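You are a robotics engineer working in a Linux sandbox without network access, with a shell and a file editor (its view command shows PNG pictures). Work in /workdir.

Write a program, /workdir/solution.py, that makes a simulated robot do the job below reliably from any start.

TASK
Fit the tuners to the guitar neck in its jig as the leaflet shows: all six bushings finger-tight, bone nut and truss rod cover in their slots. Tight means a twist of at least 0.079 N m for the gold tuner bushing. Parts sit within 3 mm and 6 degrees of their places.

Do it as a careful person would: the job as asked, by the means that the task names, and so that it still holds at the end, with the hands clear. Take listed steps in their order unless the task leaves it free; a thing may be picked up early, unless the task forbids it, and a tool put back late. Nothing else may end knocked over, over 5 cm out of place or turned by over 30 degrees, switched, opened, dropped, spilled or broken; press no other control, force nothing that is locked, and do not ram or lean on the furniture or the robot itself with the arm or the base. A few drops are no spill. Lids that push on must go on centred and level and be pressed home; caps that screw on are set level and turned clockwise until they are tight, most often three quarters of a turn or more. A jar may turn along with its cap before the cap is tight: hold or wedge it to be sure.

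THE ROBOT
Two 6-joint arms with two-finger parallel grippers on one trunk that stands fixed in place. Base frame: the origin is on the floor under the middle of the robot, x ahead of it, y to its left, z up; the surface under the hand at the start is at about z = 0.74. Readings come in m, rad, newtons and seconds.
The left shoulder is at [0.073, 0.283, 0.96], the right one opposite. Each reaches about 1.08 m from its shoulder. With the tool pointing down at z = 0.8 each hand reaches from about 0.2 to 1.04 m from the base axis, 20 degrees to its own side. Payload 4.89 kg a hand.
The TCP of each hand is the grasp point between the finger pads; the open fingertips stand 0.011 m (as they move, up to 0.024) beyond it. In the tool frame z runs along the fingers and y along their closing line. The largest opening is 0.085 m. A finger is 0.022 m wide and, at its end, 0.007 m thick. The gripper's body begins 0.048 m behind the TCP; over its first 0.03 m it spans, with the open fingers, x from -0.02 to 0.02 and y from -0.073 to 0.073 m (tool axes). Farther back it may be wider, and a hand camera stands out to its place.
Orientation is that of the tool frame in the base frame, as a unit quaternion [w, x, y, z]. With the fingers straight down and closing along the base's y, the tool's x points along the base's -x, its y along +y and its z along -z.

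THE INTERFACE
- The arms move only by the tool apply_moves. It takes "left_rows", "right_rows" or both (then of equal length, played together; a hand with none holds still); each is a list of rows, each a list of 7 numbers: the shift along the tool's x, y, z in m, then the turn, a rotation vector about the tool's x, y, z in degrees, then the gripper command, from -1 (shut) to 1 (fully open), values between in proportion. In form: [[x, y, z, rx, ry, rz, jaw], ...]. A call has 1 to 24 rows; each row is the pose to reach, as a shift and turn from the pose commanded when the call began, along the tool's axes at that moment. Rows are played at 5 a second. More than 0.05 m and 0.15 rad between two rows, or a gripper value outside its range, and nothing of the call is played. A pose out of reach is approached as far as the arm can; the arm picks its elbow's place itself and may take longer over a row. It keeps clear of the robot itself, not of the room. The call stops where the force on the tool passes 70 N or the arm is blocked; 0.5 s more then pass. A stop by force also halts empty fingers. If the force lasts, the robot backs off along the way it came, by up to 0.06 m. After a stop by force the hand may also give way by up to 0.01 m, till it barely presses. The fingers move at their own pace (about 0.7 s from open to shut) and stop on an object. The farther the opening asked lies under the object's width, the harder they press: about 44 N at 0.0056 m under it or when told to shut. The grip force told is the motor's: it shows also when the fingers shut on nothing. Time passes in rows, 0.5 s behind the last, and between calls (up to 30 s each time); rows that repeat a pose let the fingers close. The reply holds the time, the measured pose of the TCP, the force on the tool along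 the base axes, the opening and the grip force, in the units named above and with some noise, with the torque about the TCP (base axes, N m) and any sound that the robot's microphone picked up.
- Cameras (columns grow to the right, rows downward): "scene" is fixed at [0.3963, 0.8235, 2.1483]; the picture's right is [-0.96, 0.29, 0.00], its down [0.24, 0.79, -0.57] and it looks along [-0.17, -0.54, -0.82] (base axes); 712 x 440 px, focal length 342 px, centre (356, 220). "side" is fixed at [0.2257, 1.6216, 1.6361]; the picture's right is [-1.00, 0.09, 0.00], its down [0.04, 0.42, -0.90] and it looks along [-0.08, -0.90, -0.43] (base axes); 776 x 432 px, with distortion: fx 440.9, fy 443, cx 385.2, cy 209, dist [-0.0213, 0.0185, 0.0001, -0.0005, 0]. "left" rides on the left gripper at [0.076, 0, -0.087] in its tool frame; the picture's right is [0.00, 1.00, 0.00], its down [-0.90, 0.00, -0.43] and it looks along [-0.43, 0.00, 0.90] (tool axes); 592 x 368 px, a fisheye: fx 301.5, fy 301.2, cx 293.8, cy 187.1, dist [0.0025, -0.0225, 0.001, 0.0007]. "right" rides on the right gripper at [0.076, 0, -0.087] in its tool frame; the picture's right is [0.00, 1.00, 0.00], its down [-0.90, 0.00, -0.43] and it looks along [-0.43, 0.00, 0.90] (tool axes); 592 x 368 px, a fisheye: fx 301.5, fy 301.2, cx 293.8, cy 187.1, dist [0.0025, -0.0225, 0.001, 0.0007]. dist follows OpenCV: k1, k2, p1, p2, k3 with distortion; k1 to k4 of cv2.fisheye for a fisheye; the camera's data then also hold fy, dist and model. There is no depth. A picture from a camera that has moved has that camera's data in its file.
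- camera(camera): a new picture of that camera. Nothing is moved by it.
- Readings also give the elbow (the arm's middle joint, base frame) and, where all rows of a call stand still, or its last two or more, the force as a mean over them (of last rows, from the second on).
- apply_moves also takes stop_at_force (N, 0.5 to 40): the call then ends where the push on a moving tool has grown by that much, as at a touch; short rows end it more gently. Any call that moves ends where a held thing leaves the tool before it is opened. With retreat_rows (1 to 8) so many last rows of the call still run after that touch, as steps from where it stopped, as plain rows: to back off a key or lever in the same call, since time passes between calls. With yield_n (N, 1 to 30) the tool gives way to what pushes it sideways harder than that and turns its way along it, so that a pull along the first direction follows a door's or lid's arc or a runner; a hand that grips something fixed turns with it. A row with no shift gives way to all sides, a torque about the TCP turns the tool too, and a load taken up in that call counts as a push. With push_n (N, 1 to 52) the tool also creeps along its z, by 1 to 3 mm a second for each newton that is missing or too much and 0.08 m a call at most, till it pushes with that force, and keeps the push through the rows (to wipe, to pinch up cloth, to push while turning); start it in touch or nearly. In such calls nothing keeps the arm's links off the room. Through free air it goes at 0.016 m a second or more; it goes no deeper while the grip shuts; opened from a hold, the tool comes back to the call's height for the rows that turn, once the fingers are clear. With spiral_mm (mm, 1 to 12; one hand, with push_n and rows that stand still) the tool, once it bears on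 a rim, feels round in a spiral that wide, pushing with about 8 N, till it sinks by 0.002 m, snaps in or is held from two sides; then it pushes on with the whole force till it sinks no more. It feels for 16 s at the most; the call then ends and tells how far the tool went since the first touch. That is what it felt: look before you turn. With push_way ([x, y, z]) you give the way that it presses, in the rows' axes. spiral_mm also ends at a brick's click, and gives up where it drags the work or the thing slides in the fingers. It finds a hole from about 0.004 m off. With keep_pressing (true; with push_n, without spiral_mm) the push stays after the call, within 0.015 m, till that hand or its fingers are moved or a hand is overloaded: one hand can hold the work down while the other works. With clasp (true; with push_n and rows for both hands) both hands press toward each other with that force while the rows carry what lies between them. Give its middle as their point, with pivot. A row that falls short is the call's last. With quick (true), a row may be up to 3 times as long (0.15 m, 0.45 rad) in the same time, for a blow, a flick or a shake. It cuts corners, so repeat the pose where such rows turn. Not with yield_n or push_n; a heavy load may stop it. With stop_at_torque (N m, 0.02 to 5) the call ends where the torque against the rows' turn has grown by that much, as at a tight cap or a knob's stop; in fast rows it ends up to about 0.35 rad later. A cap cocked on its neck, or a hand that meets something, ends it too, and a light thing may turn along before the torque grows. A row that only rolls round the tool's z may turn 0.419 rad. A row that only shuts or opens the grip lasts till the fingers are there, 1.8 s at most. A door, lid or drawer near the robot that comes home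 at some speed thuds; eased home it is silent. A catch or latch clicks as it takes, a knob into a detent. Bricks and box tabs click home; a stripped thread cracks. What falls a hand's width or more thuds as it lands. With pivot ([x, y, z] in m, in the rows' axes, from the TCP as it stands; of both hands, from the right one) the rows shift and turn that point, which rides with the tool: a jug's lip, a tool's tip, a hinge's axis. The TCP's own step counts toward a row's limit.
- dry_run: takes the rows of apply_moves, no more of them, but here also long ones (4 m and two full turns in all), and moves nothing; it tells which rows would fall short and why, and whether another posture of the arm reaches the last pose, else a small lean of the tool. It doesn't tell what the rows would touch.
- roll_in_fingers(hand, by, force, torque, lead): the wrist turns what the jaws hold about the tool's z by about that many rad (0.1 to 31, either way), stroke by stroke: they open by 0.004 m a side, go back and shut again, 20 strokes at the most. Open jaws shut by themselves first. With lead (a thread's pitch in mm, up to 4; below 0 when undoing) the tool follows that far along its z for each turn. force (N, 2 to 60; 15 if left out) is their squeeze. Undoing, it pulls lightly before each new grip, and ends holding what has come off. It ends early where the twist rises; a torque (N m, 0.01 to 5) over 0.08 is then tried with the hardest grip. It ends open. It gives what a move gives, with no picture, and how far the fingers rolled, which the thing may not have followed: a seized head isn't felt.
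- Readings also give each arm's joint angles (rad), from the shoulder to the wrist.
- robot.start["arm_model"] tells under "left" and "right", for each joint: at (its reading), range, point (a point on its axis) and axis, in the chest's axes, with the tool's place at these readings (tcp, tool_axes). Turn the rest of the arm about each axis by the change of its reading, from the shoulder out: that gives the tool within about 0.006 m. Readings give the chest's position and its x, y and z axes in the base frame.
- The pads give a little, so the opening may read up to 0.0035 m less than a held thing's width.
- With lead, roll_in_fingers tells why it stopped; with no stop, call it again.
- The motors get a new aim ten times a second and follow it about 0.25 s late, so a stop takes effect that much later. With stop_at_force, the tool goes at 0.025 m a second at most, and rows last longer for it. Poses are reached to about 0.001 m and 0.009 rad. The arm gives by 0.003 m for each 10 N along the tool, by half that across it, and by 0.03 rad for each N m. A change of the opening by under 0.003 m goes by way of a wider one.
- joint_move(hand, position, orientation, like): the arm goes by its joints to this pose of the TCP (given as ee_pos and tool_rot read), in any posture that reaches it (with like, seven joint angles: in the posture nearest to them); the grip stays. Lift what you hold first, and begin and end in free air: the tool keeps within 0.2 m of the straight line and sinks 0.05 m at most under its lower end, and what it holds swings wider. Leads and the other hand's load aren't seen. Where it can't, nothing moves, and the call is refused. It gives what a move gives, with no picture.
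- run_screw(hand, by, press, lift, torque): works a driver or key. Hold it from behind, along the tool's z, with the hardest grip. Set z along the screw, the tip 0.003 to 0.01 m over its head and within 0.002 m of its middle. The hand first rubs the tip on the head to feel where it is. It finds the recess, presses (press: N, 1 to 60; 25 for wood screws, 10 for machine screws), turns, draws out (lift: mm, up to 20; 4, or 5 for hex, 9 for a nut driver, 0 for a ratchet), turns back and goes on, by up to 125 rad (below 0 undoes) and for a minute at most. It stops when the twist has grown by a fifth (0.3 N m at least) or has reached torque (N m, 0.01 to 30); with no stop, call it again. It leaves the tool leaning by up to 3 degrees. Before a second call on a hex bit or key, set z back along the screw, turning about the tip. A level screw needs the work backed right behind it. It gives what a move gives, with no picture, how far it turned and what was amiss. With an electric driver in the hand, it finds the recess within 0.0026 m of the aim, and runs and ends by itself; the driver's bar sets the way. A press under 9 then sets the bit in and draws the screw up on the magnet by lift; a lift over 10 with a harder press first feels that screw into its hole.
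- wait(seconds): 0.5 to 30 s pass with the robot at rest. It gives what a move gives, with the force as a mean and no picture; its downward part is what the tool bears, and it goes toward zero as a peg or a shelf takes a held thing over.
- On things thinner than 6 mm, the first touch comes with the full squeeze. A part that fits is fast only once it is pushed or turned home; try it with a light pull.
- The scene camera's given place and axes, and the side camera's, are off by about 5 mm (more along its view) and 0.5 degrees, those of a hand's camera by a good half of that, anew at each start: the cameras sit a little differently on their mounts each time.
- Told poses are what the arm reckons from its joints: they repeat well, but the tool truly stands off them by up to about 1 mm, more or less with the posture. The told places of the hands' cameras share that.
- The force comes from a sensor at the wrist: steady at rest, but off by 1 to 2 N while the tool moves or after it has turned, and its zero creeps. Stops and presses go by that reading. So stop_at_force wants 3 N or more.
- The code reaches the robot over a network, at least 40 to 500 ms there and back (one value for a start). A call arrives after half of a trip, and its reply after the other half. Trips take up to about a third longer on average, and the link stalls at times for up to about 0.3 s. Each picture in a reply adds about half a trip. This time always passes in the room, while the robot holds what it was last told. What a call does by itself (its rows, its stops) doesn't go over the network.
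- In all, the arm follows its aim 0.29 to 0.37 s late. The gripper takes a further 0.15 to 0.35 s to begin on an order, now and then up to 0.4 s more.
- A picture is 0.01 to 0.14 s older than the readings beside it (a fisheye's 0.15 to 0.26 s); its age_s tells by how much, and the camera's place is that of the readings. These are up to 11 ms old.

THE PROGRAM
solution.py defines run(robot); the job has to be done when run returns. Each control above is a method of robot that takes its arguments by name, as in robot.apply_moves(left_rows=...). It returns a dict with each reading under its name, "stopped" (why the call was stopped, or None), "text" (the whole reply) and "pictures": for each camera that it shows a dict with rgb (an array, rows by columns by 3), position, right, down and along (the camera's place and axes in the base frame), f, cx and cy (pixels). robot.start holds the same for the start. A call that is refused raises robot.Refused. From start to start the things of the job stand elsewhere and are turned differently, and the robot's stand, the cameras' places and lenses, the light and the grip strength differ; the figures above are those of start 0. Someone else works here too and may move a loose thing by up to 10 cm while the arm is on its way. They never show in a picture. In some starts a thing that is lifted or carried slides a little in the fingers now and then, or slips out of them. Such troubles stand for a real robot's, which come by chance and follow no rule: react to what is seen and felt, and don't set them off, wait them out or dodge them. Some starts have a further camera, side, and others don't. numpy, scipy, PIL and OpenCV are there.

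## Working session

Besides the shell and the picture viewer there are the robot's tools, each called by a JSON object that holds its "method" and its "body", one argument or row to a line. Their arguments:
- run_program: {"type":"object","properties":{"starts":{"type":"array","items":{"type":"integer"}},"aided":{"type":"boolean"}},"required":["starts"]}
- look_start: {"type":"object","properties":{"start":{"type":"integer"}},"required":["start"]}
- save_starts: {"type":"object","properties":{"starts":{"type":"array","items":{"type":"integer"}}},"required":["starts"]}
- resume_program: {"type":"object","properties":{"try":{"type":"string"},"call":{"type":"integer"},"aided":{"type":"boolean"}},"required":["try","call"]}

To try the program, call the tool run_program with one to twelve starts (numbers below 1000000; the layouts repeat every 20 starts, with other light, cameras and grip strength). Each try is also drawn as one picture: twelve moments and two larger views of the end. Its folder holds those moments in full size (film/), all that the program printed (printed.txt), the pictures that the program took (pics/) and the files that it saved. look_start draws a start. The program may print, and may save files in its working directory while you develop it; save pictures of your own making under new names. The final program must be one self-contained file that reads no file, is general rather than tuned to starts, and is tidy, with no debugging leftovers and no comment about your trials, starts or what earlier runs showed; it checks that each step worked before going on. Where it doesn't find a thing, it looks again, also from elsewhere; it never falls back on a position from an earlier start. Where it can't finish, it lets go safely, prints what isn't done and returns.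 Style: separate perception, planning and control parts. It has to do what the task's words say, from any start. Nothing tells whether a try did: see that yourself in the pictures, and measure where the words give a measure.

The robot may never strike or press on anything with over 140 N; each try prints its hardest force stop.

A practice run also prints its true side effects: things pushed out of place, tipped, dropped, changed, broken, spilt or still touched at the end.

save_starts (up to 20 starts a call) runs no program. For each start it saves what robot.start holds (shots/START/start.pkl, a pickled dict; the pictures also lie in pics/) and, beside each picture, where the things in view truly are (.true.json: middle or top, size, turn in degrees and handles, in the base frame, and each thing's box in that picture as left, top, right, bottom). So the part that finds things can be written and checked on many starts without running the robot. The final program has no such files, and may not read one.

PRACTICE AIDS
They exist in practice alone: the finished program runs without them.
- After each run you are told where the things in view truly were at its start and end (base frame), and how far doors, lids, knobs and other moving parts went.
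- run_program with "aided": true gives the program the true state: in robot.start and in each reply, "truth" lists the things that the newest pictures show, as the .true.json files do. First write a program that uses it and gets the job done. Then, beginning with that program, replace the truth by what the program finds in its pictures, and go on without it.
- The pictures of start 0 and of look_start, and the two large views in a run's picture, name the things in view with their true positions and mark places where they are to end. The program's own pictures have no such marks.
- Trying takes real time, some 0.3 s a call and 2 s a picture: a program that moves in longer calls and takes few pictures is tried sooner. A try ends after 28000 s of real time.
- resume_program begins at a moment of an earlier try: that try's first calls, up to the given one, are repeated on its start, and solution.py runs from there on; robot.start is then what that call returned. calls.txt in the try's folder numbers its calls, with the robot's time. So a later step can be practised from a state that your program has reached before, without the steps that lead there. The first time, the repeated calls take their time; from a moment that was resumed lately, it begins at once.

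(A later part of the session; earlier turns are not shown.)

```bash
cd /workdir && cat src/d4_model.py src/e_arm.py src/f_plan.py
```

```text
def plausible(views, shape, pose):
    """Whether the views bear out a part at a pose, by its edges and its colour."""
    edges = mean_agreement(views, shape, pose)
    if shape is BUSHING:
        return edges > 0.3 and np.concatenate([brass(view, pose) for view in views]).mean() > 0.45
    if shape is NUT and max(slot_depths(views, pose), default=0) < 0.12 and not stands_out(views, pose):
        return False
    return edges > 0.41 and (shape is TUNER or pale(views, shape.bodies(pose)))


def stands_out(views, pose):
    """Whether a nut that has fallen over, and may be hiding its slots, shows as a bright bar."""
    flats = [Flat(view, Pose(pose(NUT.middle)), mm(80, 80), 1.25 * MM) for view in views]
    return pose.tilt > 45 and np.median([bar_map(flat)[29:36, 29:36].max() for flat in flats]) > 0.5


def pale(views, bodies):
    """Whether the views show bodies as nearly white, and brighter than what lies round them."""
    inner, outer = [], []
    for view in views:
        mask = view.paint(bodies)
        inner.append(view.rgb[(mask & view.free) > 0])
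        outer.append(view.rgb[(cv2.dilate(mask, disc(7)) & view.free) > cv2.dilate(mask, disc(2))])
    inner, outer = (np.median(np.vstack(colours), axis=0) for colours in (inner, outer))
    return np.abs(tints(inner)).max() < 0.6 and inner[1] > 1.15 * outer[1]


def find_seated(views, shape, seat):
    """The pose of the part that sits in a seat, or None. A bushing may have any yaw and be anywhere on its thread."""
    starts = [seat]
    if shape is BUSHING:
        starts = [seat @ upright(-Z * THREAD * share, yaw) for share in (0, 0.5, 1) for yaw in (0, 20, 40)]
    if shape is NUT:
        starts = [seat @ Pose(Y * along) for along in mm(0, -3.5, 3.5, -7, 7)]
    give = (2, 2, 2, 4, 0.3 if shape is NUT else 4, 8)  # the nut's slot keeps it from rolling
    pose = max((refine(views, shape, start, (4, 3, 2, 1.5, 1.5), give, seat.R) for start in starts),
               key=lambda pose: evidence(views, shape, pose))
    off, degrees = pose(shape.middle) - seat(shape.middle), pose.gap(seat)[1]
    if shape is BUSHING:
        off, degrees = off - Z * np.clip(off[2], -THREAD, 0), pose.tilt / 2
    return pose if np.linalg.norm(off) < 2.3 * MM and degrees < 5 and plausible(views, shape, pose) else None


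# ---- What is known of the bench

class Bench:
    """The poses of the large things, the leads to the loose parts, and the seats that are filled."""

    def __init__(self):
        self.jig = self.tray = self.board = self.neck = None
        self.leaflet, self.leads, self.setbacks = [], [], []
        self.surveyed = self.neck_fitted = False
        self.filled = {shape: set() for shape in SEATS}
        self.fast = {shape: set() for shape in SEATS}  # the seats whose parts have been turned or pressed home

    def open_seats(self, shape):
        return [number for number in range(len(SEATS[shape])) if number not in self.filled[shape]]

    def seat(self, shape, number):
        return self.jig @ SEATS[shape][number]

    def fitted(self):
        """The parts that are in their seats, as (shape, pose)."""
        return [(shape, self.seat(shape, number)) for shape in SEATS for number in self.filled[shape]]

    def note_seat(self, shape, number, filled):
        """Notes whether a seat is filled. A part that has come out of it will be looked for there."""
        place = self.seat(shape, number)(shape.middle)
        if filled:
            self.filled[shape].add(number)
            self.leads = [lead for lead in self.leads if apart(lead.place, place) > 8 * MM]
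        elif number in self.filled[shape]:
            self.filled[shape].discard(number)
            self.fast[shape].discard(number)
            self.expect(shape, place)

    def over_jig(self, place):
        along, across, _ = self.jig.local(place) / MM
        return -600 < along < 90 and abs(across) < 70

    def furniture(self):
        """The bodies of the things on which a loose part may lie."""
        things = [(JIG, self.jig), (BOARD, self.board), (NECK, self.neck), (TRAY, self.tray)]
        things += self.fitted() if self.jig else []
        return [body for shape, pose in things if pose for body in shape.bodies(pose)]

    def clutter(self):
        """The bodies of the things that look like loose parts from afar."""
        bodies = [body for shape, pose in self.fitted() for body in shape.bodies(pose)]
        return bodies + [self.neck(mark) for mark in NECK_MARKS if self.neck] + [self.jig(LABEL)] + self.leaflet

    def ground(self, place, half=0.15):
        return Relief(self.furniture(), place, half)

    def relief(self, place, without=None, half=0.4, pitch=MM):
        """A relief of all that the hands must keep clear of."""
        loose = [lead for lead in self.leads if lead.shape or lead.strength > 0.14 and not self.over_jig(lead.place)]
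        bodies = [body for lead in loose if lead is not without for body in lead.bodies()]
        return Relief(bodies + self.furniture() + self.leaflet, place, half, pitch)

    def skyline(self):
        """A coarse relief of all that is in reach."""
        return self.relief((0.6, 0), half=0.8, pitch=4 * MM)

    def explains(self, place):
        """Whether a place lies on a part that is already known."""
        return any(apart(lead.pose(lead.shape.skin), place).min() < 5 * MM for lead in self.leads if lead.shape)

    def expect(self, shape, place):
        """Notes that a part has been left near a place."""
        self.leads.append(Lead(place, 1.0, (shape,)))

    def glance(self, views, place, radius):
        """Renews the leads round a place from views that were taken from afar."""
        fresh = find_leads(views, place, radius, self.ground(place, radius + 0.1), self.clutter())
        self.leads = [lead for lead in self.leads if apart(lead.place, place) >= radius] + fresh

    def study(self, views, place, radius=0.06):
        """Finds the shapes and the poses of the parts round a place from close views."""
        ground, near = self.ground(place), [lead for lead in self.leads if apart(lead.place, place) < radius]
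        self.leads = [lead for lead in self.leads if lead not in near]
        fresh = [lead for lead in find_leads(views, place, radius, ground, self.clutter())
                 if lead.strength > (0.03 if apart(lead.place, place) < 0.015 else 0.1)]
        fresh.sort(key=lambda lead: (LONG, GOLDEN, ROUND).index(lead.kind))
        for lead in [lead for lead in near if lead.shape or lead.strength == 1] + fresh[:14]:
            if not self.explains(lead.place) and self.recognise(views, lead, ground):
                self.leads.append(lead)
        self.leads = [lead for lead in self.leads if lead.shape or not self.explains(lead.place)]

    def recognise(self, views, lead, ground):
        """Gives a lead the shape and the pose that fit best. Tells whether any does."""
        fits = [(*locate(views, shape, lead.place, ground), shape) for shape in lead.kind if self.open_seats(shape)]
        for _, pose, shape in sorted(fits, key=lambda fit: -fit[0]):
            if pose and plausible(views, shape, pose) and not self.taken(pose(shape.middle)):
                if shape is NUT and pose.tilt < 45:
                    way = self.jig.R[:, 0] * -1 if self.over_jig(lead.place) else self.tray.R[:, 0]
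                    pose = facing(pose, way)
                return lead.identify(shape, pose)
        return None

    def taken(self, place):
        """Whether a known part, loose or fitted, has its middle at a place."""
        middles = [pose(shape.middle) for shape, pose in self.fitted()] + [lead.place for lead in self.leads if lead.shape]
        return any(np.linalg.norm(middle - place) < 8 * MM for middle in middles)

    def promise(self, lead, shape):
        """How well a lead is worth following in the search for a part. One that lies on the jig is in the way."""
        if lead.shape:
            worth = (lead.shape is shape) * (1.5 if self.over_jig(lead.place) else 0.9)
        else:
            worth = lead.strength * (1.0 if shape in lead.kind else 0.35)
        return worth * 0.4 ** sum(apart(lead.place, place) < 0.015 for place in self.setbacks)

    def best_lead(self, shape):
        return max(self.leads, key=lambda lead: self.promise(lead, shape), default=None)


# ======================================================================================================================
# Planning
# ======================================================================================================================

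HOVER = 0.035  # how far from a part, or from its seat, the hand stops to look
ABOVE_ALL = TABLE + 0.06  # no loose part stands as high
HOUSING = 0.065 * unit([way for way in itertools.product((-1, 0, 1), repeat=3) if any(way)])


class Arm:
    """What one arm can reach, from the model that the robot tells of it."""

    def __init__(self, start, side):
        model = start["arm_model"][side]
        chest = Pose(start["chest position"], np.array(start["chest axes"]).T)
        joints = [i for i, (low, high) in enumerate(model["range"]) if high > low]
        base, shoulder, elbow, wrist, _, hand = chest(np.array(model["point"])[joints])
        axes = np.array(model["axis"])[joints] @ chest.R.T
        across, tcp = axes[1], chest(model["tcp"])
        pivot = chest(model["point"][joints[4]])
        centre = pivot + axes[4] * np.dot(hand - pivot, axes[4])

        def in_plane(v):
            return np.linalg.norm(v - across * np.dot(v, across))

        self.base = np.array([*base[:2], shoulder[2]])
        self.offset = np.dot(centre - base, across)
        self.tool_length = np.linalg.norm(tcp - centre)
        self.wrist_length = in_plane(centre - wrist)
        self.span = in_plane(elbow - shoulder) + in_plane(wrist - elbow)
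        self.roll_limit = np.degrees(model["range"][joints[5]][1])

    def posture(self, tool):
        """The share of its span that the arm uses, its last joint's angle, and the places of its wrist's housings."""
        along = tool.R[:, 2]
        centre = tool.p - self.tool_length * along
        out = centre - self.base
        heading = np.arctan2(out[1], out[0]) - np.arcsin(np.clip(self.offset / np.hypot(*out[:2]), -1, 1))
        across = np.array([-np.sin(heading), np.cos(heading), 0.0])
        link = unit(np.cross(along, across))
        wrist = centre - self.wrist_length * link
        stretch = np.linalg.norm(wrist - self.base - self.offset * across) / self.span
        roll = np.degrees(np.arctan2(np.dot(link, tool.R[:, 1]), -np.dot(link, tool.R[:, 0])))
        return stretch, roll, np.array([centre, wrist, wrist - self.offset * across])

    def heading(self, place):
        return np.degrees(np.arctan2(*(place - self.base)[1::-1]))

    def skin(self, tool, *openings):
        """Points on the wrist, and on the hand at each of the openings."""
        housings = self.posture(tool)[2][:, None] + HOUSING
        return np.vstack([housings.reshape(-1, 3), *(tool(hand_skin(round(opening / MM))) for opening in openings)])

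    def reaches(self, tool, spare_roll=8.0):
        stretch, roll, housings = self.posture(tool)
        return (0.25 < stretch < 0.985 and abs(roll) < self.roll_limit - spare_roll
                and housings[:, 2].min() > TABLE + 0.105)

    def drawn_in(self, tool):
        """A pose, drawn toward the shoulder if the arm's span falls short of it."""
        for _ in range(100):
            if self.posture(tool)[0] < 0.99:
                break
            tool = tool.shifted(2 * MM * unit((self.base - tool.p) * (1, 1, 0)))
        return tool

    def path(self, start, goal, step, step_degrees):
        """Poses along a straight line; the tool rolls the way round that its last joint allows."""
        lean = spin_of(swing(Z, start.R.T @ goal.R[:, 2]))
        rest = spin(lean).T @ start.R.T @ goal.R
        roll = np.degrees(np.arctan2(rest[1, 0], rest[0, 0]))
        roll += 360 * np.round((self.posture(goal)[1] - self.posture(start)[1] - roll) / 360)
        count = max(np.linalg.norm(goal.p - start.p) / step,
                    np.hypot(roll, np.degrees(np.linalg.norm(lean))) / step_degrees * 1.1)
        count = max(1, int(np.ceil(count)))
        return [self.drawn_in(Pose(start.p + (goal.p - start.p) * t, start.R @ spin(lean * t) @ turn(Z, roll * t)))
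                for t in np.arange(1, count + 1) / count]


def lack_of_height(skyline, points):
    """By how much points must rise to pass well over everything."""
    return max(0.012 - skyline.gap(points, 3), ABOVE_ALL - points[:, 2].min())


def free_height(hand, goal, skyline):
    """The height of the TCP at which a hand, with what it holds, passes over everything on its way to a goal."""
    heights = []
    for tool in [hand.pose] + hand.arm.path(hand.pose, goal, 0.02, 12):
        points = hand.arm.skin(tool, hand.width, hand.opening)
        if hand.grasp:
            points = np.vstack([points, (tool @ hand.grasp.held)(hand.grasp.shape.skin)])
        heights.append(tool.p[2] + lack_of_height(skyline, points))
    return max(heights)


def vantage(hand, skyline, target, bearing=0.0, tilt=0.0, off=8.0, distance=0.16):
    """A free pose in reach from which a hand's camera sees a target, or None.

    The tool turns by bearing from the arm's direction and points out by tilt; the line of sight lies off beyond that.
    """
    for share, more, farther in itertools.product((1, 0.5, 0), (0, 10, 20, 30), (0, 0.02, 0.05, 0.09)):
        matrix = turn(Z, hand.arm.heading(target) + share * bearing) @ turn(Y, -tilt - more) @ DOWN
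        ray = matrix @ turn(Y, -off) @ Z
        tool = Pose(target - (distance + farther) * ray - matrix @ hand.camera.mount.p, matrix)
        if hand.arm.reaches(tool) and lack_of_height(skyline, hand.arm.skin(tool, hand.opening, WIDEST)) <= 0:
            return tool
    return None


# ---- Taking hold of a part

class Pinch:
    """A way to hold a part: across one of its solids, on its axis at a height, closing at one of some yaws (mm).

    depths: how far the fingertips may reach beyond that place, the best first. seats: whether it serves for fitting.
    """

    def __init__(self, solid, height, width, depths, yaws=None, cost=0.0, seats=True):
        self.solid, self.centre, self.width = solid, mm(0, 0, height), width * MM
        self.depths, self.yaws, self.cost, self.seats = mm(*depths), yaws, cost, seats

    def closing_lines(self, pose):
        """The directions, level or nearly, along which the fingers may close."""
        level = np.degrees(np.arctan2(pose.R[2, 0], -pose.R[2, 1])) if pose.tilt > 1 else 0.0
        yaws = np.array(self.yaws) if self.yaws else level + np.arange(0, 180, 15)
        lines = [pose.R @ turn(Z, yaw) @ X for yaw in [*yaws, *yaws + 180]]
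        return [line for line in lines if abs(line[2]) < 0.25]


PINCHES = {TUNER: [Pinch(2, 30, 6, (9, 6, 3))],
           BUSHING: [Pinch(2, 8, 11.8, (5, 4, 2.5), (30, 90, 150)), Pinch(2, 8, 12.5, (5, 4, 2.5), cost=0.6),
                     Pinch(1, 3.6, 15, (5, 3.5, 2.3), cost=2.1)],
           NUT: [Pinch(0, 5.5, 6, (2.3,), (0,)),
                 Pinch(0, 4.3, 43, (3, 1.5, 0, -2.3), (90,), cost=3.0, seats=False)],
           COVER: [Pinch(1, 7.5, 24, (3.5, 2.5), (90,)), Pinch(1, 7.5, 38, (3.5, 2.5), (0,), cost=1.5)]}


class Grasp:
    """A hand's hold on a part: the part's pose in the tool's frame, its width, and the opening that frees it."""

    def __init__(self, hand, shape, held, width, opening, cost=0.0):
        self.hand, self.shape, self.held, self.width, self.opening, self.cost = hand, shape, held, width, opening, cost

    def tool(self, pose):
        """The tool's pose that goes with a pose of the part."""
        return pose @ self.held.inverse()

    def reaches(self, tool):
        return all(self.hand.arm.reaches(pose) for pose in (tool, tool.backed(HOVER), tool.shifted(Z * 0.06)))


def tool_matrix(line, lean):
    """The tool's orientation that closes along a line and leans about it by so many degrees from straight down."""
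    along = turn(line, lean) @ unit(line * line[2] - Z)
    return np.column_stack([np.cross(line, along), line, along])


def between_pads(points, tip, spare):
    """Which points, in the tool's frame, lie between the pads if these are taken larger by a spare length."""
    return (np.abs(points[:, 0]) < 11 * MM + spare) & (points[:, 2] < tip + spare)


def square_holds(shape, pose, to_seat=False):
    """The tool's poses in a part's own pinches, as (cost, width, pose), the best first."""
    options, slant = [], 58 if to_seat else 180  # the most degrees that the tool may be off the part's axis
    for pinch in filter(lambda pinch: pinch.seats or not to_seat, PINCHES[shape]):
        for line, lean in itertools.product(pinch.closing_lines(pose), np.arange(-60, 61, 7.5)):
            matrix = tool_matrix(line, lean)
            askew = angle_between(matrix[:, 2], -pose.R[:, 2])
            cost = pinch.cost + (min(askew, 60) / 25) ** 2 + (lean / 35) ** 2 + 4 * abs(line[2]) + 0.2 * matrix[0, 0]
            options += [(cost + (pinch.depths[0] - depth) / (4 * MM) + (aside / (6 * MM)) ** 2, pinch, matrix, aside, depth)
                        for depth in pinch.depths for aside in mm(0, 3, -3, 6, -6, 8.5, -8.5) if askew <= slant]
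    for cost, pinch, matrix, aside, depth in sorted(options, key=lambda option: option[0]):
        tip = fingertip(pinch.width)
        tool = Pose(pose(pinch.centre) + matrix @ [aside, 0, depth - tip], matrix)
        rest = (tool.inverse() @ pose)(shape.skin[shape.skin_owner != pinch.solid])
        if not np.any(between_pads(rest, tip, 1 * MM) & (np.abs(rest[:, 1]) > pinch.width / 2) | (rest[:, 2] < tip - 42 * MM)):
            yield cost, pinch.width, tool


def rough_holds(shape, pose):
    """Any poses of the tool in which the pads meet a part at two places that face each other, the best first."""
    options, skin, middle = [], pose(shape.skin), pose(shape.skin.mean(0))
    for yaw, lean in itertools.product(range(0, 360, 6), (0, 15, -15, 30, -30)):
        frame = Pose(middle, tool_matrix(turn(Z, yaw) @ X, lean))
        points = frame.local(skin)
        for aside, tip in itertools.product(mm(0, 4, -4, 7, -7, 10, -10, 14, -14), mm(8, 4, 2, 0, -2, -4)):
            sure, near = (points[between_pads(points - aside * X, tip, spare)] for spare in mm(-1.5, 1))
            if len(sure) < 12:
                continue
            low, high = sure[:, 1].min(), sure[:, 1].max()
            first, second = (sure[np.abs(sure[:, 1] - side) < 0.4 * MM][:, ::2] for side in (low, high))
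            offset = np.linalg.norm(np.maximum(np.maximum(first.min(0) - second.max(0), second.min(0) - first.max(0)), 0))
            skew, width = offset / (high - low + 1e-9), high - low
            if skew < 0.25 and width > 5 * MM and np.ptp(near[:, 1]) < width + 0.7 * MM:
                lever = np.linalg.norm(first.mean(0) + second.mean(0)) / 2
                cost = 10 * skew + lever / (5 * MM) + (lean / 25) ** 2 + abs(aside) / (8 * MM) - tip / (4 * MM)
                options.append((cost, width, frame @ Pose([aside, (low + high) / 2, tip - fingertip(width)])))
    return sorted(options, key=lambda option: option[0])


def grasps(hands, shape, pose, holds, relief, shunned):
    """The holds on a part that are free and in reach, as grasps, the best first. The first hand is preferred."""
    ready, order = [], itertools.count()
    for cost, width, tool in holds:
        while ready and ready[0][0] <= cost:
            yield heapq.heappop(ready)[2]
        tips = box(mm(*range(-11, 12, 2)), np.outer((-1, 1), width / 2 + mm(-1.5, 1, 3.5, 6)).ravel(), (fingertip(width),))
        if relief.gap(tool(tips)) < 1 * MM:
            continue
        cost += 3 * sum(np.all(np.less(tool.gap(other), (0.015, 25))) for other in shunned)
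        for hand in filter(lambda hand: hand.arm.reaches(tool), hands):
            for room, margin, tight in ((6 * MM, 3, 0.0), (4 * MM, 2, 0.5), (2.5 * MM, 1, 1.5)):
                grasp = Grasp(hand, shape, tool.inverse() @ pose, width, width + 2 * room,
                              cost + tight + (hand is not hands[0]))
                if relief.gap(hand.arm.skin(tool, grasp.opening), margin) >= 1 * MM and grasp.reaches(tool):
                    heapq.heappush(ready, (grasp.cost, next(order), grasp))
                    break
    yield from (entry[2] for entry in sorted(ready))


# ---- Putting a part in its seat, or down on the tray

class Seating:
    """How a part goes into its seat (mm).

    yaws: those that it may have there. drop: how far above it the fingers may let go. slack: how far above that
    the hand may stop with the part surely in. hops: the places to try, the nearest first, while it bears on a rim.
    """

    def __init__(self, yaws, drop, slack, hops):
        self.yaws, self.drop, self.slack = yaws, drop * MM, slack * MM
        self.hops = sorted(hops * MM, key=np.linalg.norm)[:13]


GRID = box(range(-2, 3), range(-2, 3), (0,))
SEATING = {TUNER: Seating((0,), 0, 1.8, 1.3 * GRID), BUSHING: Seating(range(0, 360, 15), 5, 4, 1.8 * GRID),
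           NUT: Seating((0,), 2.6, 1.2, box((0, 0.7, -0.7, 1.3, -1.3, 2, -2), (0,), (0,))),
           COVER: Seating((0, 180), 3, 2.2, 1.1 * GRID)}


def shortfall(grasp, tool, relief):
    """How far above this pose the hand meets something on its way down; below zero if it has room to spare."""
    return -relief.gap(grasp.hand.arm.skin(tool, grasp.width, grasp.width + 8 * MM), 2)


def placement(grasp, jig, numbers, relief):
    """The best seat for a part in this grasp, as (cost, its number, the part's pose in the jig's frame), or None."""
    seating, options = SEATING[grasp.shape], []
    for number in numbers:
        for seat in (SEATS[grasp.shape][number] @ upright((0, 0, 0), yaw) for yaw in seating.yaws):
            tool = grasp.tool(jig @ seat)
            if grasp.reaches(tool) and (short := shortfall(grasp, tool, relief)) <= seating.drop:
                stretch, roll, _ = grasp.hand.arm.posture(tool)
                options.append((max(short / MM + 3, 0) / 3 + abs(roll) / 400 + stretch ** 8 / 2, number, seat))
        if options:
            break
    return min(options, key=lambda option: option[0], default=None)


def plan_fit(candidates, jig, numbers, relief):
    """Among grasps, the one that best takes its part straight to a seat, or None."""
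    best, least = None, np.inf
    for grasp in itertools.islice(candidates, 250):
        if grasp.cost + 0.3 > least:
            break
        option = placement(grasp, jig, numbers, relief)
        if option and grasp.cost + option[0] < least:
            best, least = grasp, grasp.cost + option[0]
    return best


def landings(grasp, pose):
    """Ways to let a part down by tipping the tool about its closing line, as (cost, the part's orientation)."""
    tips = box(mm(-11, 11), (0,), (fingertip(grasp.width),))
    for degrees in np.arange(-120, 121, 7.5):
        part = pose.turned(turn(grasp.tool(pose).R[:, 1], degrees))
        tool = grasp.tool(part)
        if tool.tilt >= 120:
            still, lean = steadied(grasp.shape, part)
            fall = max(part(grasp.shape.corners)[:, 2].min() - tool(tips)[:, 2].min() + 1 * MM, 0)
            if lean <= 25 and fall < 8 * MM:
                yield still.tilt / 10 + lean / 8 + fall / (1.5 * MM), part.R


def tray_spot(grasp, matrix, tray, relief):
    """The tool's pose that lets a part down on the free end of the tray in an orientation, but for its yaw; or None."""
    shape, arm = grasp.shape, grasp.hand.arm
    places = [tray(mm(x, y, 0)) for x in (40, 10, 70, 100) for y in (-25, 0, 25)]
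    rings = [at_height(oval(width), 1) * MM for width in (20, 50, 80)]
    places.sort(key=lambda place: -sum(relief.gap(place + ring, 10) > 0 for ring in rings))
    for place in places:
        outward = arm.heading(place) - np.degrees(np.arctan2(-matrix[1, 2], -matrix[0, 2]))
        for yaw in sorted(range(-180, 180, 30), key=abs):
            part = Pose(place, turn(Z, outward + yaw) @ matrix)
            part = part.shifted(place - part(shape.middle))
            part = part.shifted(Z * (place[2] - part(shape.corners)[:, 2].min()))
            tool = grasp.tool(part)
            short = max(shortfall(grasp, tool, relief) + 1 * MM, 0)
            if grasp.reaches(tool) and short < 9 * MM and relief.gap(part(shape.skin), 10) > -1 * MM:
                return tool.shifted(Z * short)
    return None


def plan_set_down(candidates, pose, tray, relief):
    """Among grasps, the one that lets a part down on the tray most nearly upright: (grasp, the tool's pose) or None."""
    distinct = {}
    for grasp in itertools.islice(candidates, 1500):
        distinct.setdefault((grasp.hand, *np.round(grasp.held.p / MM), *np.round(grasp.held.R[:, 2], 2)), grasp)
    options = [(cost + grasp.cost / 2, grasp, matrix) for grasp in itertools.islice(distinct.values(), 250)
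               for cost, matrix in landings(grasp, pose)]
    for _, grasp, matrix in sorted(options, key=lambda option: option[0])[:30]:
        if tool := tray_spot(grasp, matrix, tray, relief):
            return grasp, tool
    return None


def plan_handling(bench, hands, lead, shunned):
    """What to do with a part: (grasp, None) to fit it, (grasp, the tool's pose) to put it on the tray first, or None."""
    shape, pose = lead.shape, lead.pose
    around, jig, tray = (bench.relief(place, lead) for place in (lead.place, bench.jig.p, bench.tray.p))

    def free(holds):
        return grasps(hands, shape, pose, holds, around, shunned)

    if grasp := plan_fit(free(square_holds(shape, pose, to_seat=True)), bench.jig, bench.open_seats(shape), jig):
        return grasp, None
    return (plan_set_down(free(square_holds(shape, pose)), pose, bench.tray, tray)
            or plan_set_down(free(rough_holds(shape, pose)), pose, bench.tray, tray))
```

```bash
cd /workdir && cat src/g_hand.py src/h1_observer.py src/h2_parts.py
```

```text
# ======================================================================================================================
# Control
# ======================================================================================================================

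class Setback(Exception):
    """A step did not come out as planned."""


class Hand:
    """Moves one arm and its gripper, and takes pictures with its camera."""

    def __init__(self, robot, side, readings):
        self.robot, self.side, self.readings = robot, side, readings
        self.arm = Arm(robot.start, side)
        self.camera = Camera(robot.start["pictures"][side], self.pose)
        self.home = Pose([0.42, 0.55 if side == "left" else -0.55, 1.0], DOWN)
        self.aim, self.width = self.pose, WIDEST  # the pose and the opening that it has been told
        self.grasp = None  # its hold on the part that it carries

    def read(self, name):
        return self.readings[f"{self.side}_{name}"]

    @property
    def pose(self):
        w, x, y, z = self.read("tool_rot")
        return Pose(self.read("ee_pos"), Rotation.from_quat([x, y, z, w]).as_matrix())

    @property
    def opening(self):
        return self.read("opening")

    def holds(self, width):
        return max(width - 4.5 * MM, 1.5 * MM) < self.opening < width + 3 * MM

    def check_hold(self):
        if not self.holds(self.grasp.width):
            raise Setback(f"the {self.grasp.shape.name} has left the fingers")

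    def call(self, control, **arguments):
        try:
            reply = getattr(self.robot, control)(**arguments)
        except self.robot.Refused as refusal:
            raise Setback(f"{control} was refused: {refusal}") from refusal
        self.readings.update(reply)
        self.aim = self.pose
        return reply

    def play(self, poses, **options):
        """Plays poses as rows, in as many calls as they need. Returns why it was stopped, or None."""
        poses = list(poses)
        while poses:
            back, rows = self.aim.inverse(), []
            while poses and len(rows) < 24:
                step = back @ poses[0]
                twist = np.degrees(spin_of(step.R))
                if rows and np.linalg.norm(twist) > 170:
                    break
                rows.append([*step.p.tolist(), *twist.tolist(), float(2 * self.width / WIDEST - 1)])
                last = poses.pop(0)
            if stopped := self.call("apply_moves", **{f"{self.side}_rows": rows}, **options)["stopped"]:
                return stopped
            if last.gap(self.pose)[0] < 3 * MM:  # the joints move in small steps, so only half of a miss is taken as real
                self.aim = last.halfway(self.pose)
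        return None

    def go(self, *goals, step=0.02, step_degrees=7.5, rest=1):
        """Moves in straight lines through the goals."""
        poses, start = [], self.aim
        for goal in goals:
            poses += self.arm.path(start, goal, step, step_degrees)
            poses += poses[-1:] * (rest if goal is goals[-1] else 1)
            start = goal
        if stopped := self.play(poses, quick=bool(step > 0.04 or step_degrees > 8)):
            raise Setback(f"the {self.side} hand was stopped: {stopped}")

    def travel(self, goal, height, pace=1.0):
        """Goes up to a height that is free, across, and down to the goal."""
        here = self.aim
        top = max(height, min(here.p[2], goal.p[2]))
        stops = [pose.shifted(Z * (top - pose.p[2])) for pose in (here, goal) if pose.p[2] < top - 0.002]
        self.go(*stops, goal, step=0.05 * pace, step_degrees=16 * pace, rest=2)
        if np.any(np.greater(self.pose.gap(goal), (0.01, 4))):
            raise Setback(f"the {self.side} hand fell short of its goal")

    def swing_to(self, goal):
        """Goes through free air by the arm's joints, where a straight line fails."""
        x, y, z, w = Rotation.from_matrix(goal.R).as_quat().tolist()
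        self.call("joint_move", hand=self.side, position=goal.p.tolist(), orientation=[w, x, y, z],
                  like=list(self.robot.start[f"{self.side}_joint angles"]))

    def settle(self, goal):
        """Moves to a goal nearby and takes out what the move leaves over."""
        for _ in range(3):
            if np.all(np.less(self.aim.gap(goal), (0.3 * MM, 0.3))):
                break
            self.go(goal, step=0.01)

    def feel(self, goal, force=4.0, step=1.5 * MM):
        """Moves toward a goal until the hand meets something. Tells whether it did."""
        return self.play(self.arm.path(self.aim, goal, step, 2) + [goal], stop_at_force=force) is not None

    def grip(self, width):
        self.width = float(np.clip(width, 0, WIDEST))
        self.play([self.aim] * 2)

    def let_go(self, opening):
        """Opens the fingers and draws them back."""
        self.grasp = None
        self.grip(opening)
        self.go(self.aim.backed(HOVER), step=0.012, rest=2)

    def twist(self, radians, torque):
        """Turns a bushing along its thread by up to an angle, stroke by stroke. Tells whether the torque was reached."""
        way, left = np.sign(radians), abs(radians)
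        while left > 0.5:
            reply = self.call("roll_in_fingers", hand=self.side, by=float(way * min(left, 30)), force=15, torque=torque,
                              lead=float(way * PITCH / MM))
            self.width = self.opening
            if reply["stopped"]:
                return "torque" in reply["stopped"]
            left -= max(abs(reply["fingers rolled"]), 1)
        return False

    def look(self):
        picture = self.robot.camera(camera=self.side)["pictures"][self.side]
        return View(picture, self.pose, self.opening, self.camera)


# Ways to look at a place, as (bearing, tilt, off, distance) for vantage.
FROM_ABOVE = [(0, 0, 8, 0.16)]
FROM_AFAR = [(0, 0, 15, 0.32), (0, 15, 15, 0.3)]
FROM_TWO_SIDES = [(-50, 24, 12, 0.15), (50, 24, 12, 0.15)]
FROM_THREE_SIDES = [FROM_TWO_SIDES[0], *FROM_ABOVE, FROM_TWO_SIDES[1]]
FROM_ALL_ROUND = [(-90, 0, 15, 0.16), (-70, 22, 10, 0.17), (0, -25, 25, 0.17), (20, 15, 20, 0.17), (90, 0, 15, 0.16)]


class Observer:
    """Takes the hands round the bench to look at things, and keeps the knowledge of the bench up to date."""

    def __init__(self, robot):
        readings = dict(robot.start)
        self.left, self.right = self.hands = [Hand(robot, side, readings) for side in ("left", "right")]
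        self.bench = Bench()
        self.sweeps = 0
        self.gauge = None  # the hand whose camera has measured the jig since that was last touched

    # ---- Getting about

    def move(self, hand, goal, pace=1.0):
        """Takes a hand to a pose over everything on the bench, with the other hand out of its way."""
        other = self.left if hand is self.right else self.right
        if not other.grasp:
            self.park(other)
        hand.travel(goal, free_height(hand, goal, self.bench.skyline()), pace)

    def park(self, hand):
        if apart(hand.pose.p, hand.home.p) > 0.01:
            try:
                hand.travel(hand.home, max(0.95, free_height(hand, hand.home, self.bench.skyline())))
            except Setback:
                if hand.pose.p[2] < 0.92:
                    raise
                hand.swing_to(hand.home)

    def hand_for(self, place):
        """The hand that reaches a place from above; the left one, on the side of the parts, if both do."""
        return next((hand for hand in self.hands if hand.arm.reaches(Pose(place + 0.1 * Z, DOWN))),
                    min(self.hands, key=lambda hand: apart(place, hand.arm.base)))

    def look_from(self, hand, tool):
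        self.move(hand, tool)
        if hand.width < WIDEST:
            hand.grip(WIDEST)
        return hand.look()

    def look(self, hand, target, ways):
        """Views of a target from those of the ways that the hand can take, the steepest first."""
        skyline = self.bench.skyline()
        tools = list(filter(None, (vantage(hand, skyline, target, *way) for way in ways)))
        if not tools:
            raise Setback(f"the {hand.side} hand has no view of the place {np.round(target, 2)}")
        views = [self.look_from(hand, tool) for tool in tools]
        return sorted(views, key=lambda view: -unit(view.pose.p - target)[2])

    # ---- The large things

    def survey(self):
        """Finds the large things, sets both cameras right by the headstock's rings, and finds leads to the parts."""
        bench = self.bench
        bench.tray = self.overlook()
        views = self.sweep()
        bench.jig = find_jig(views)
        if not bench.jig:
            raise Setback("the jig is not in sight")
        bench.leaflet = find_leaflet(views, bench.jig.p + 0.45 * X)
        bench.neck = self.find_neck(bench.jig @ Pose(mm(-40, 160, 0)))
        for hand in (self.right, self.left):
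            bench.neck = bench.board = self.calibrate(hand, bench.neck)
        bench.tray = fit_slab(views, TRAY_TOP, bench.tray) or bench.tray
        bench.jig = fit_slab(views, BLOCK, bench.jig) or bench.jig
        bench.glance(views, bench.tray(WORK_PLACE), 0.42)
        bench.surveyed = True

    def overlook(self):
        """The pose of the red tray, from high up."""
        views = []
        for hand, place in ((self.left, (0.5, 0.15)), (self.left, (0.65, 0.3)), (self.right, (0.55, -0.15))):
            views.append(self.look_from(hand, Pose([*place, 1.1], DOWN)))
            if tray := find_tray(views):
                return tray
        raise Setback("the tray is not in sight")

    def sweep(self):
        """Views from above of the whole work place, each time from other places."""
        views, shift = [], turn(Z, 137 * self.sweeps) @ X * min(0.04 * self.sweeps, 0.08)
        self.sweeps += 1
        for hand, aside in ((self.left, 60), (self.right, -250)):
            for ahead in (-150, -10, 130):
                tool = Pose(self.bench.tray(mm(ahead, aside, 230)) + shift, DOWN)
                while not hand.arm.reaches(tool) and apart(tool.p, hand.home.p) > 0.02:
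                    tool = tool.shifted(0.01 * unit(hand.home.p - tool.p))
                views.append(self.look_from(hand, tool))
        return views

    def find_neck(self, near):
        """The neck's pose, looked for round a pose that is near it, and then farther off."""
        near = upright([*near.p[:2], TABLE + 38 * MM], near.yaw)
        for along, across in ((0, 0), (0, 100), (0, -100), (-120, 0), (120, 0)):
            around = near @ Pose(mm(along, across, 0))
            views = self.look(self.right, around.p, [(-30, 0, 15, 0.24), (30, 10, 15, 0.24)])
            if neck := find_headstock(views, around, (0.32, 0.28), range(-30, 31, 2), mm(0, -12, -24, 12, 24, 40)):
                return neck
        raise Setback("the neck is not in sight")

    def calibrate(self, hand, neck):
        """Finds how a hand's camera sits on its mount, together with the neck's exact pose, which it returns."""
        views = self.look(hand, neck.p, FROM_ALL_ROUND)
        for along in (70, -70):
            views += self.look(hand, neck(mm(along, 0, 0)), FROM_ABOVE)
        if neck := fit_headstock(views, upright(neck.p, neck.yaw), camera=hand.camera):
            return neck
        raise Setback(f"the {hand.side} camera does not make out the headstock's rings")

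    def measure_jig(self, hand, views=()):
        """Makes the jig's pose that in a hand's own measure: by the block, or by the headstock that lies on it."""
        if self.gauge is hand and not views:
            return
        bench = self.bench
        shape, offset = (FACE, HEADSTOCK) if bench.neck_fitted else (BLOCK, Pose())
        last = bench.jig @ offset
        found = views and fit_slab(views, shape, last, rise=3, least=0.43)
        for ways in (FROM_THREE_SIDES, FROM_AFAR, FROM_ALL_ROUND):
            if not found:
                views = self.look(hand, last.p, ways)
                last = search_slab(views, shape, last)
                found = ways is not FROM_AFAR and fit_slab(views, shape, last, rise=3, least=0.4)
        if not found:
            raise Setback("the jig is not in sight")
        bench.jig, self.gauge = found @ offset.inverse(), hand
        if bench.neck_fitted:
            bench.neck = found

    # ---- The small parts

    def find(self, shape):
        """Follows the leads, and renews them when they give out, until a part of this shape has been seen closely."""
        bench = self.bench
        for attempt in range(1, 21):
            lead = bench.best_lead(shape)
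            if attempt % 7 == 0 or not lead or bench.promise(lead, shape) < 0.01:
                bench.glance(self.sweep(), bench.tray(WORK_PLACE), 0.42)
                continue
            place, sure = lead.place, bench.promise(lead, shape) > 0.14
            bench.study(self.look(self.hand_for(place), place, FROM_THREE_SIDES), place)
            found = [lead for lead in bench.leads if lead.shape and apart(lead.place, place) < 0.03]
            if wanted := [lead for lead in found if lead.shape is shape]:
                return min(wanted, key=lambda lead: apart(lead.place, place))
            if not found:
                bench.setbacks.append(place)
                if sure:
                    self.look_round(place)
        raise Setback(f"no {shape.name} is in sight")

    def look_round(self, place):
        """Renews the leads round a place where a part has gone missing."""
        place = np.array([*place[:2], TABLE])
        self.bench.glance(self.look(self.hand_for(place), place, FROM_AFAR), place, 0.2)

    def inspect(self, shape, numbers, hand=None):
        """Looks at some seats and notes which are filled. Returns the poses of their parts, None for an empty one."""
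        bench, poses = self.bench, [None] * len(numbers)
        centre = np.mean([bench.seat(shape, number)(shape.middle) for number in numbers], axis=0)
        hand = hand or self.hand_for(centre)
        for ways in (FROM_TWO_SIDES if len(numbers) == 1 else FROM_THREE_SIDES, FROM_ALL_ROUND):
            if not all(poses):
                views = self.look(hand, centre, ways)
                self.measure_jig(hand, views)
                poses = [pose or find_seated(views, shape, bench.seat(shape, number))
                         for pose, number in zip(poses, numbers)]
        for pose, number in zip(poses, numbers):
            bench.note_seat(shape, number, bool(pose))
        return poses


class PartFitter:
    """Handles the tuners, the bushings, the nut and the cover."""

    def __init__(self, observer):
        self.observer, self.bench = observer, observer.bench
        self.shunned = []  # poses of the tool in which a grasp has failed
        self.origin = None  # the pose of the tool in which it took up the part that it holds

    def advance(self, shape):
        """Does the next thing that is due for the parts of a shape: makes one fast in its seat, or fetches one."""
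        loose = self.bench.filled[shape] - self.bench.fast[shape]
        if shape is TUNER or not loose:
            self.fetch(shape)
        elif shape is BUSHING:
            self.tighten(min(loose))
        else:
            self.press(shape)

    def fetch(self, shape):
        """Finds a part and puts it in a seat, or else lays it on the tray, more nearly the right way up."""
        observer, lead = self.observer, self.observer.find(shape)
        hands = sorted(observer.hands, key=lambda hand: hand is not observer.hand_for(lead.place))
        plan = plan_handling(self.bench, hands, lead, self.shunned)
        if not plan:
            self.bench.setbacks.append(lead.place)
            raise Setback(f"the fingers cannot get at a {shape.name}")
        grasp, aside = plan
        if aside:
            self.pick(grasp, lead)
            self.set_down(grasp, aside)
        else:
            if shape in (NUT, COVER):
                observer.gauge = None
            observer.measure_jig(grasp.hand)
            self.pick(grasp, lead)
            self.insert(grasp)

    def pick(self, grasp, lead):
        """Takes up a part, after a last look at it."""
        hand, shape, bench = grasp.hand, grasp.shape, self.bench
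        hand.width = grasp.opening
        self.observer.move(hand, grasp.tool(lead.pose).backed(HOVER))
        view = hand.look()
        pose = refine([view], shape, lead.pose, give=(1, 1, 0.1, 0.01, 0.01, 1.5))
        if agreement(view, shape, pose)[0] < 0.27:
            bench.setbacks.append(lead.place)
            raise Setback(f"the {shape.name} is not where it was")
        self.origin = grasp.tool(pose)
        if bench.over_jig(lead.place):
            self.observer.gauge = None
        if trouble := self.seize(grasp, self.origin):
            self.shunned.append(self.origin)
            bench.setbacks.append(lead.place)
            hand.let_go(grasp.opening)
            raise Setback(f"the fingers {trouble} at a {shape.name}")
        hand.grasp = grasp
        bench.leads.remove(lead)
        hand.check_hold()

    @staticmethod
    def seize(grasp, tool):
        """Closes the fingers at a pose and lifts gently. Returns what was amiss, or None."""
        hand = grasp.hand
        hand.settle(tool.backed(HOVER / 2))
        if hand.feel(tool, 5, 2 * MM) and hand.pose.gap(tool)[0] > 1.5 * MM:
            return "met something"
        hand.grip(0)
        if not hand.holds(grasp.width):
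            return f"closed to {hand.opening / MM:.1f} mm"
        grasp.held = grasp.held.shifted(X * hand.pose.local(tool.p)[0])
        if hand.feel(tool.shifted(0.016 * Z), 4, 2 * MM) and hand.holds(grasp.width):
            hand.feel(tool, 8)
            return "felt it held down"
        return None

    def insert(self, grasp):
        """Carries a held part to a seat, feels it in, and checks it."""
        hand, shape, bench = grasp.hand, grasp.shape, self.bench
        relief = bench.relief(bench.jig.p)
        option = placement(grasp, bench.jig, bench.open_seats(shape), relief)
        if not option:
            raise Setback(f"the {shape.name} cannot be brought to its seat")
        _, number, seat = option
        tool, place = grasp.tool(bench.jig @ seat), bench.jig(seat(shape.middle))
        tool = tool.shifted(Z * max(shortfall(grasp, tool, relief), 0))
        self.observer.gauge = None
        self.observer.move(hand, tool.shifted(Z * 0.03), pace=0.5)
        if not self.feel_in(grasp, tool):
            bench.expect(shape, place)
            raise Setback(f"the {shape.name} does not go into its seat")
        hand.let_go(grasp.width + 8 * MM)
        if not all(self.observer.inspect(shape, [number], hand)):
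            bench.expect(shape, place)
            raise Setback(f"the {shape.name} does not sit in its seat")

    def feel_in(self, grasp, tool):
        """Lowers a held part to a pose of the tool, and beside it if it bears on a rim. Tells whether it went in.

        A part that has slid in the fingers stops the hand early; it is in where it sinks deeper than beside.
        """
        seating = SEATING[grasp.shape]
        goals, heights = [tool.shifted(self.bench.jig.R @ hop) for hop in seating.hops], []
        for goal in goals:
            heights.append(self.probe(grasp.hand, goal))
            best = int(np.argmin(heights))
            if heights[best] < max(seating.slack, max(heights) - 2.5 * MM):
                return goals[best] is goal or self.probe(grasp.hand, goals[best]) < heights[best] + 1 * MM
        return False

    @staticmethod
    def probe(hand, goal):
        """Lowers the hand onto a goal from above. Returns how far above it the hand has stopped."""
        above = goal.shifted(Z * 0.018)
        if hand.pose.p[2] < above.p[2]:
            hand.go(hand.aim.shifted(Z * (above.p[2] - hand.aim.p[2])), step=0.005)
        hand.settle(above)
        hand.feel(goal.shifted(-Z * 2 * MM), 4, 1.2 * MM)
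        hand.check_hold()
        return hand.pose.p[2] - goal.p[2]

    def set_down(self, grasp, tool):
        """Lets a held part down at a pose of the tool; it will be found again there."""
        hand = grasp.hand
        self.observer.move(hand, tool.shifted(Z * 0.02), pace=0.5)
        hand.feel(tool.shifted(-Z * 0.5 * MM))
        self.bench.expect(grasp.shape, hand.pose(grasp.held(grasp.shape.middle)))
        hand.let_go(grasp.opening)

    def recover(self, grasp):
        """After a setback: puts down the part that a hand still holds, or looks where it has fallen."""
        hand, shape, bench = grasp.hand, grasp.shape, self.bench
        pose = hand.pose @ grasp.held
        if hand.holds(grasp.width):
            hand.go(hand.pose.shifted(Z * 0.02), step=0.008)
            self.set_down(*plan_set_down([grasp], pose, bench.tray, bench.relief(bench.tray.p)) or (grasp, self.origin))
            return
        hand.let_go(grasp.width + 8 * MM)
        place = pose(shape.middle)
        under = [number for number in bench.open_seats(shape) if apart(bench.seat(shape, number).p, place) < 0.02]
        if not (under and any(self.observer.inspect(shape, under))):
            self.observer.look_round(place)
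            if bench.over_jig(place):
                bench.expect(shape, np.array([*place[:2], bench.ground(place).height(place) + 7 * MM]))

    # ---- Making parts fast

    def press(self, shape):
        """Presses the nut or the cover home with the shut fingertips."""
        top = self.bench.seat(shape, 0)(shape.corners[:, 2].max() * Z)
        hand = self.observer.hand_for(top)
        tool = Pose(top + fingertip(0) * Z, turn(Z, hand.arm.heading(top)) @ DOWN)
        hand.grip(0)
        self.observer.move(hand, tool.backed(0.012))
        hand.feel(tool.backed(-4 * MM), 8, 1 * MM)
        hand.go(hand.pose.backed(HOVER))
        if not all(self.observer.inspect(shape, [0], hand)):
            raise Setback(f"the {shape.name} has not stayed in its seat")
        self.bench.fast[shape].add(0)

    def tighten(self, number):
        """Turns a bushing on its post until it is down on the headstock and takes the torque."""
        bench, tight = self.bench, False
        hand = self.observer.hand_for(bench.seat(BUSHING, number).p)
        for _ in range(5):
            pose, = self.observer.inspect(BUSHING, [number], hand)
            if not pose:
                raise Setback("a bushing is not on its post")
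            home = bench.seat(BUSHING, number).p[2] - THREAD
            height = float(np.clip(pose.p[2] - home, 0, THREAD))
            if tight and height < 2.2 * MM:
                bench.fast[BUSHING].add(number)
                return
            self.reach_for_hexagon(hand, upright([*pose.p[:2], home + height], pose.yaw))
            if tight:  # it has jammed on the way down, so it is eased back first
                hand.twist(-7.0, 0.3)
            tight = hand.twist(height / PITCH * 2 * np.pi + 9 + 7 * tight, TORQUE) and hand.twist(1.0, TORQUE)
            hand.let_go(22 * MM)
        raise Setback("a bushing does not tighten")

    def reach_for_hexagon(self, hand, pose):
        """Lowers the open fingers round a bushing on its post, square to two of its flats."""
        tools = [pose @ Pose((5.5 * MM + fingertip(12 * MM)) * Z, turn(Z, yaw) @ DOWN) for yaw in range(0, 360, 60)]
        tool = min(tools, key=lambda tool: abs(hand.arm.posture(tool)[1]))
        hand.grip(22 * MM)
        self.observer.gauge = None
        self.observer.move(hand, tool.backed(0.02))
        if hand.feel(tool, 5, 2 * MM):
            hand.let_go(22 * MM)
            raise Setback("the fingers met something at a bushing on its post")
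```

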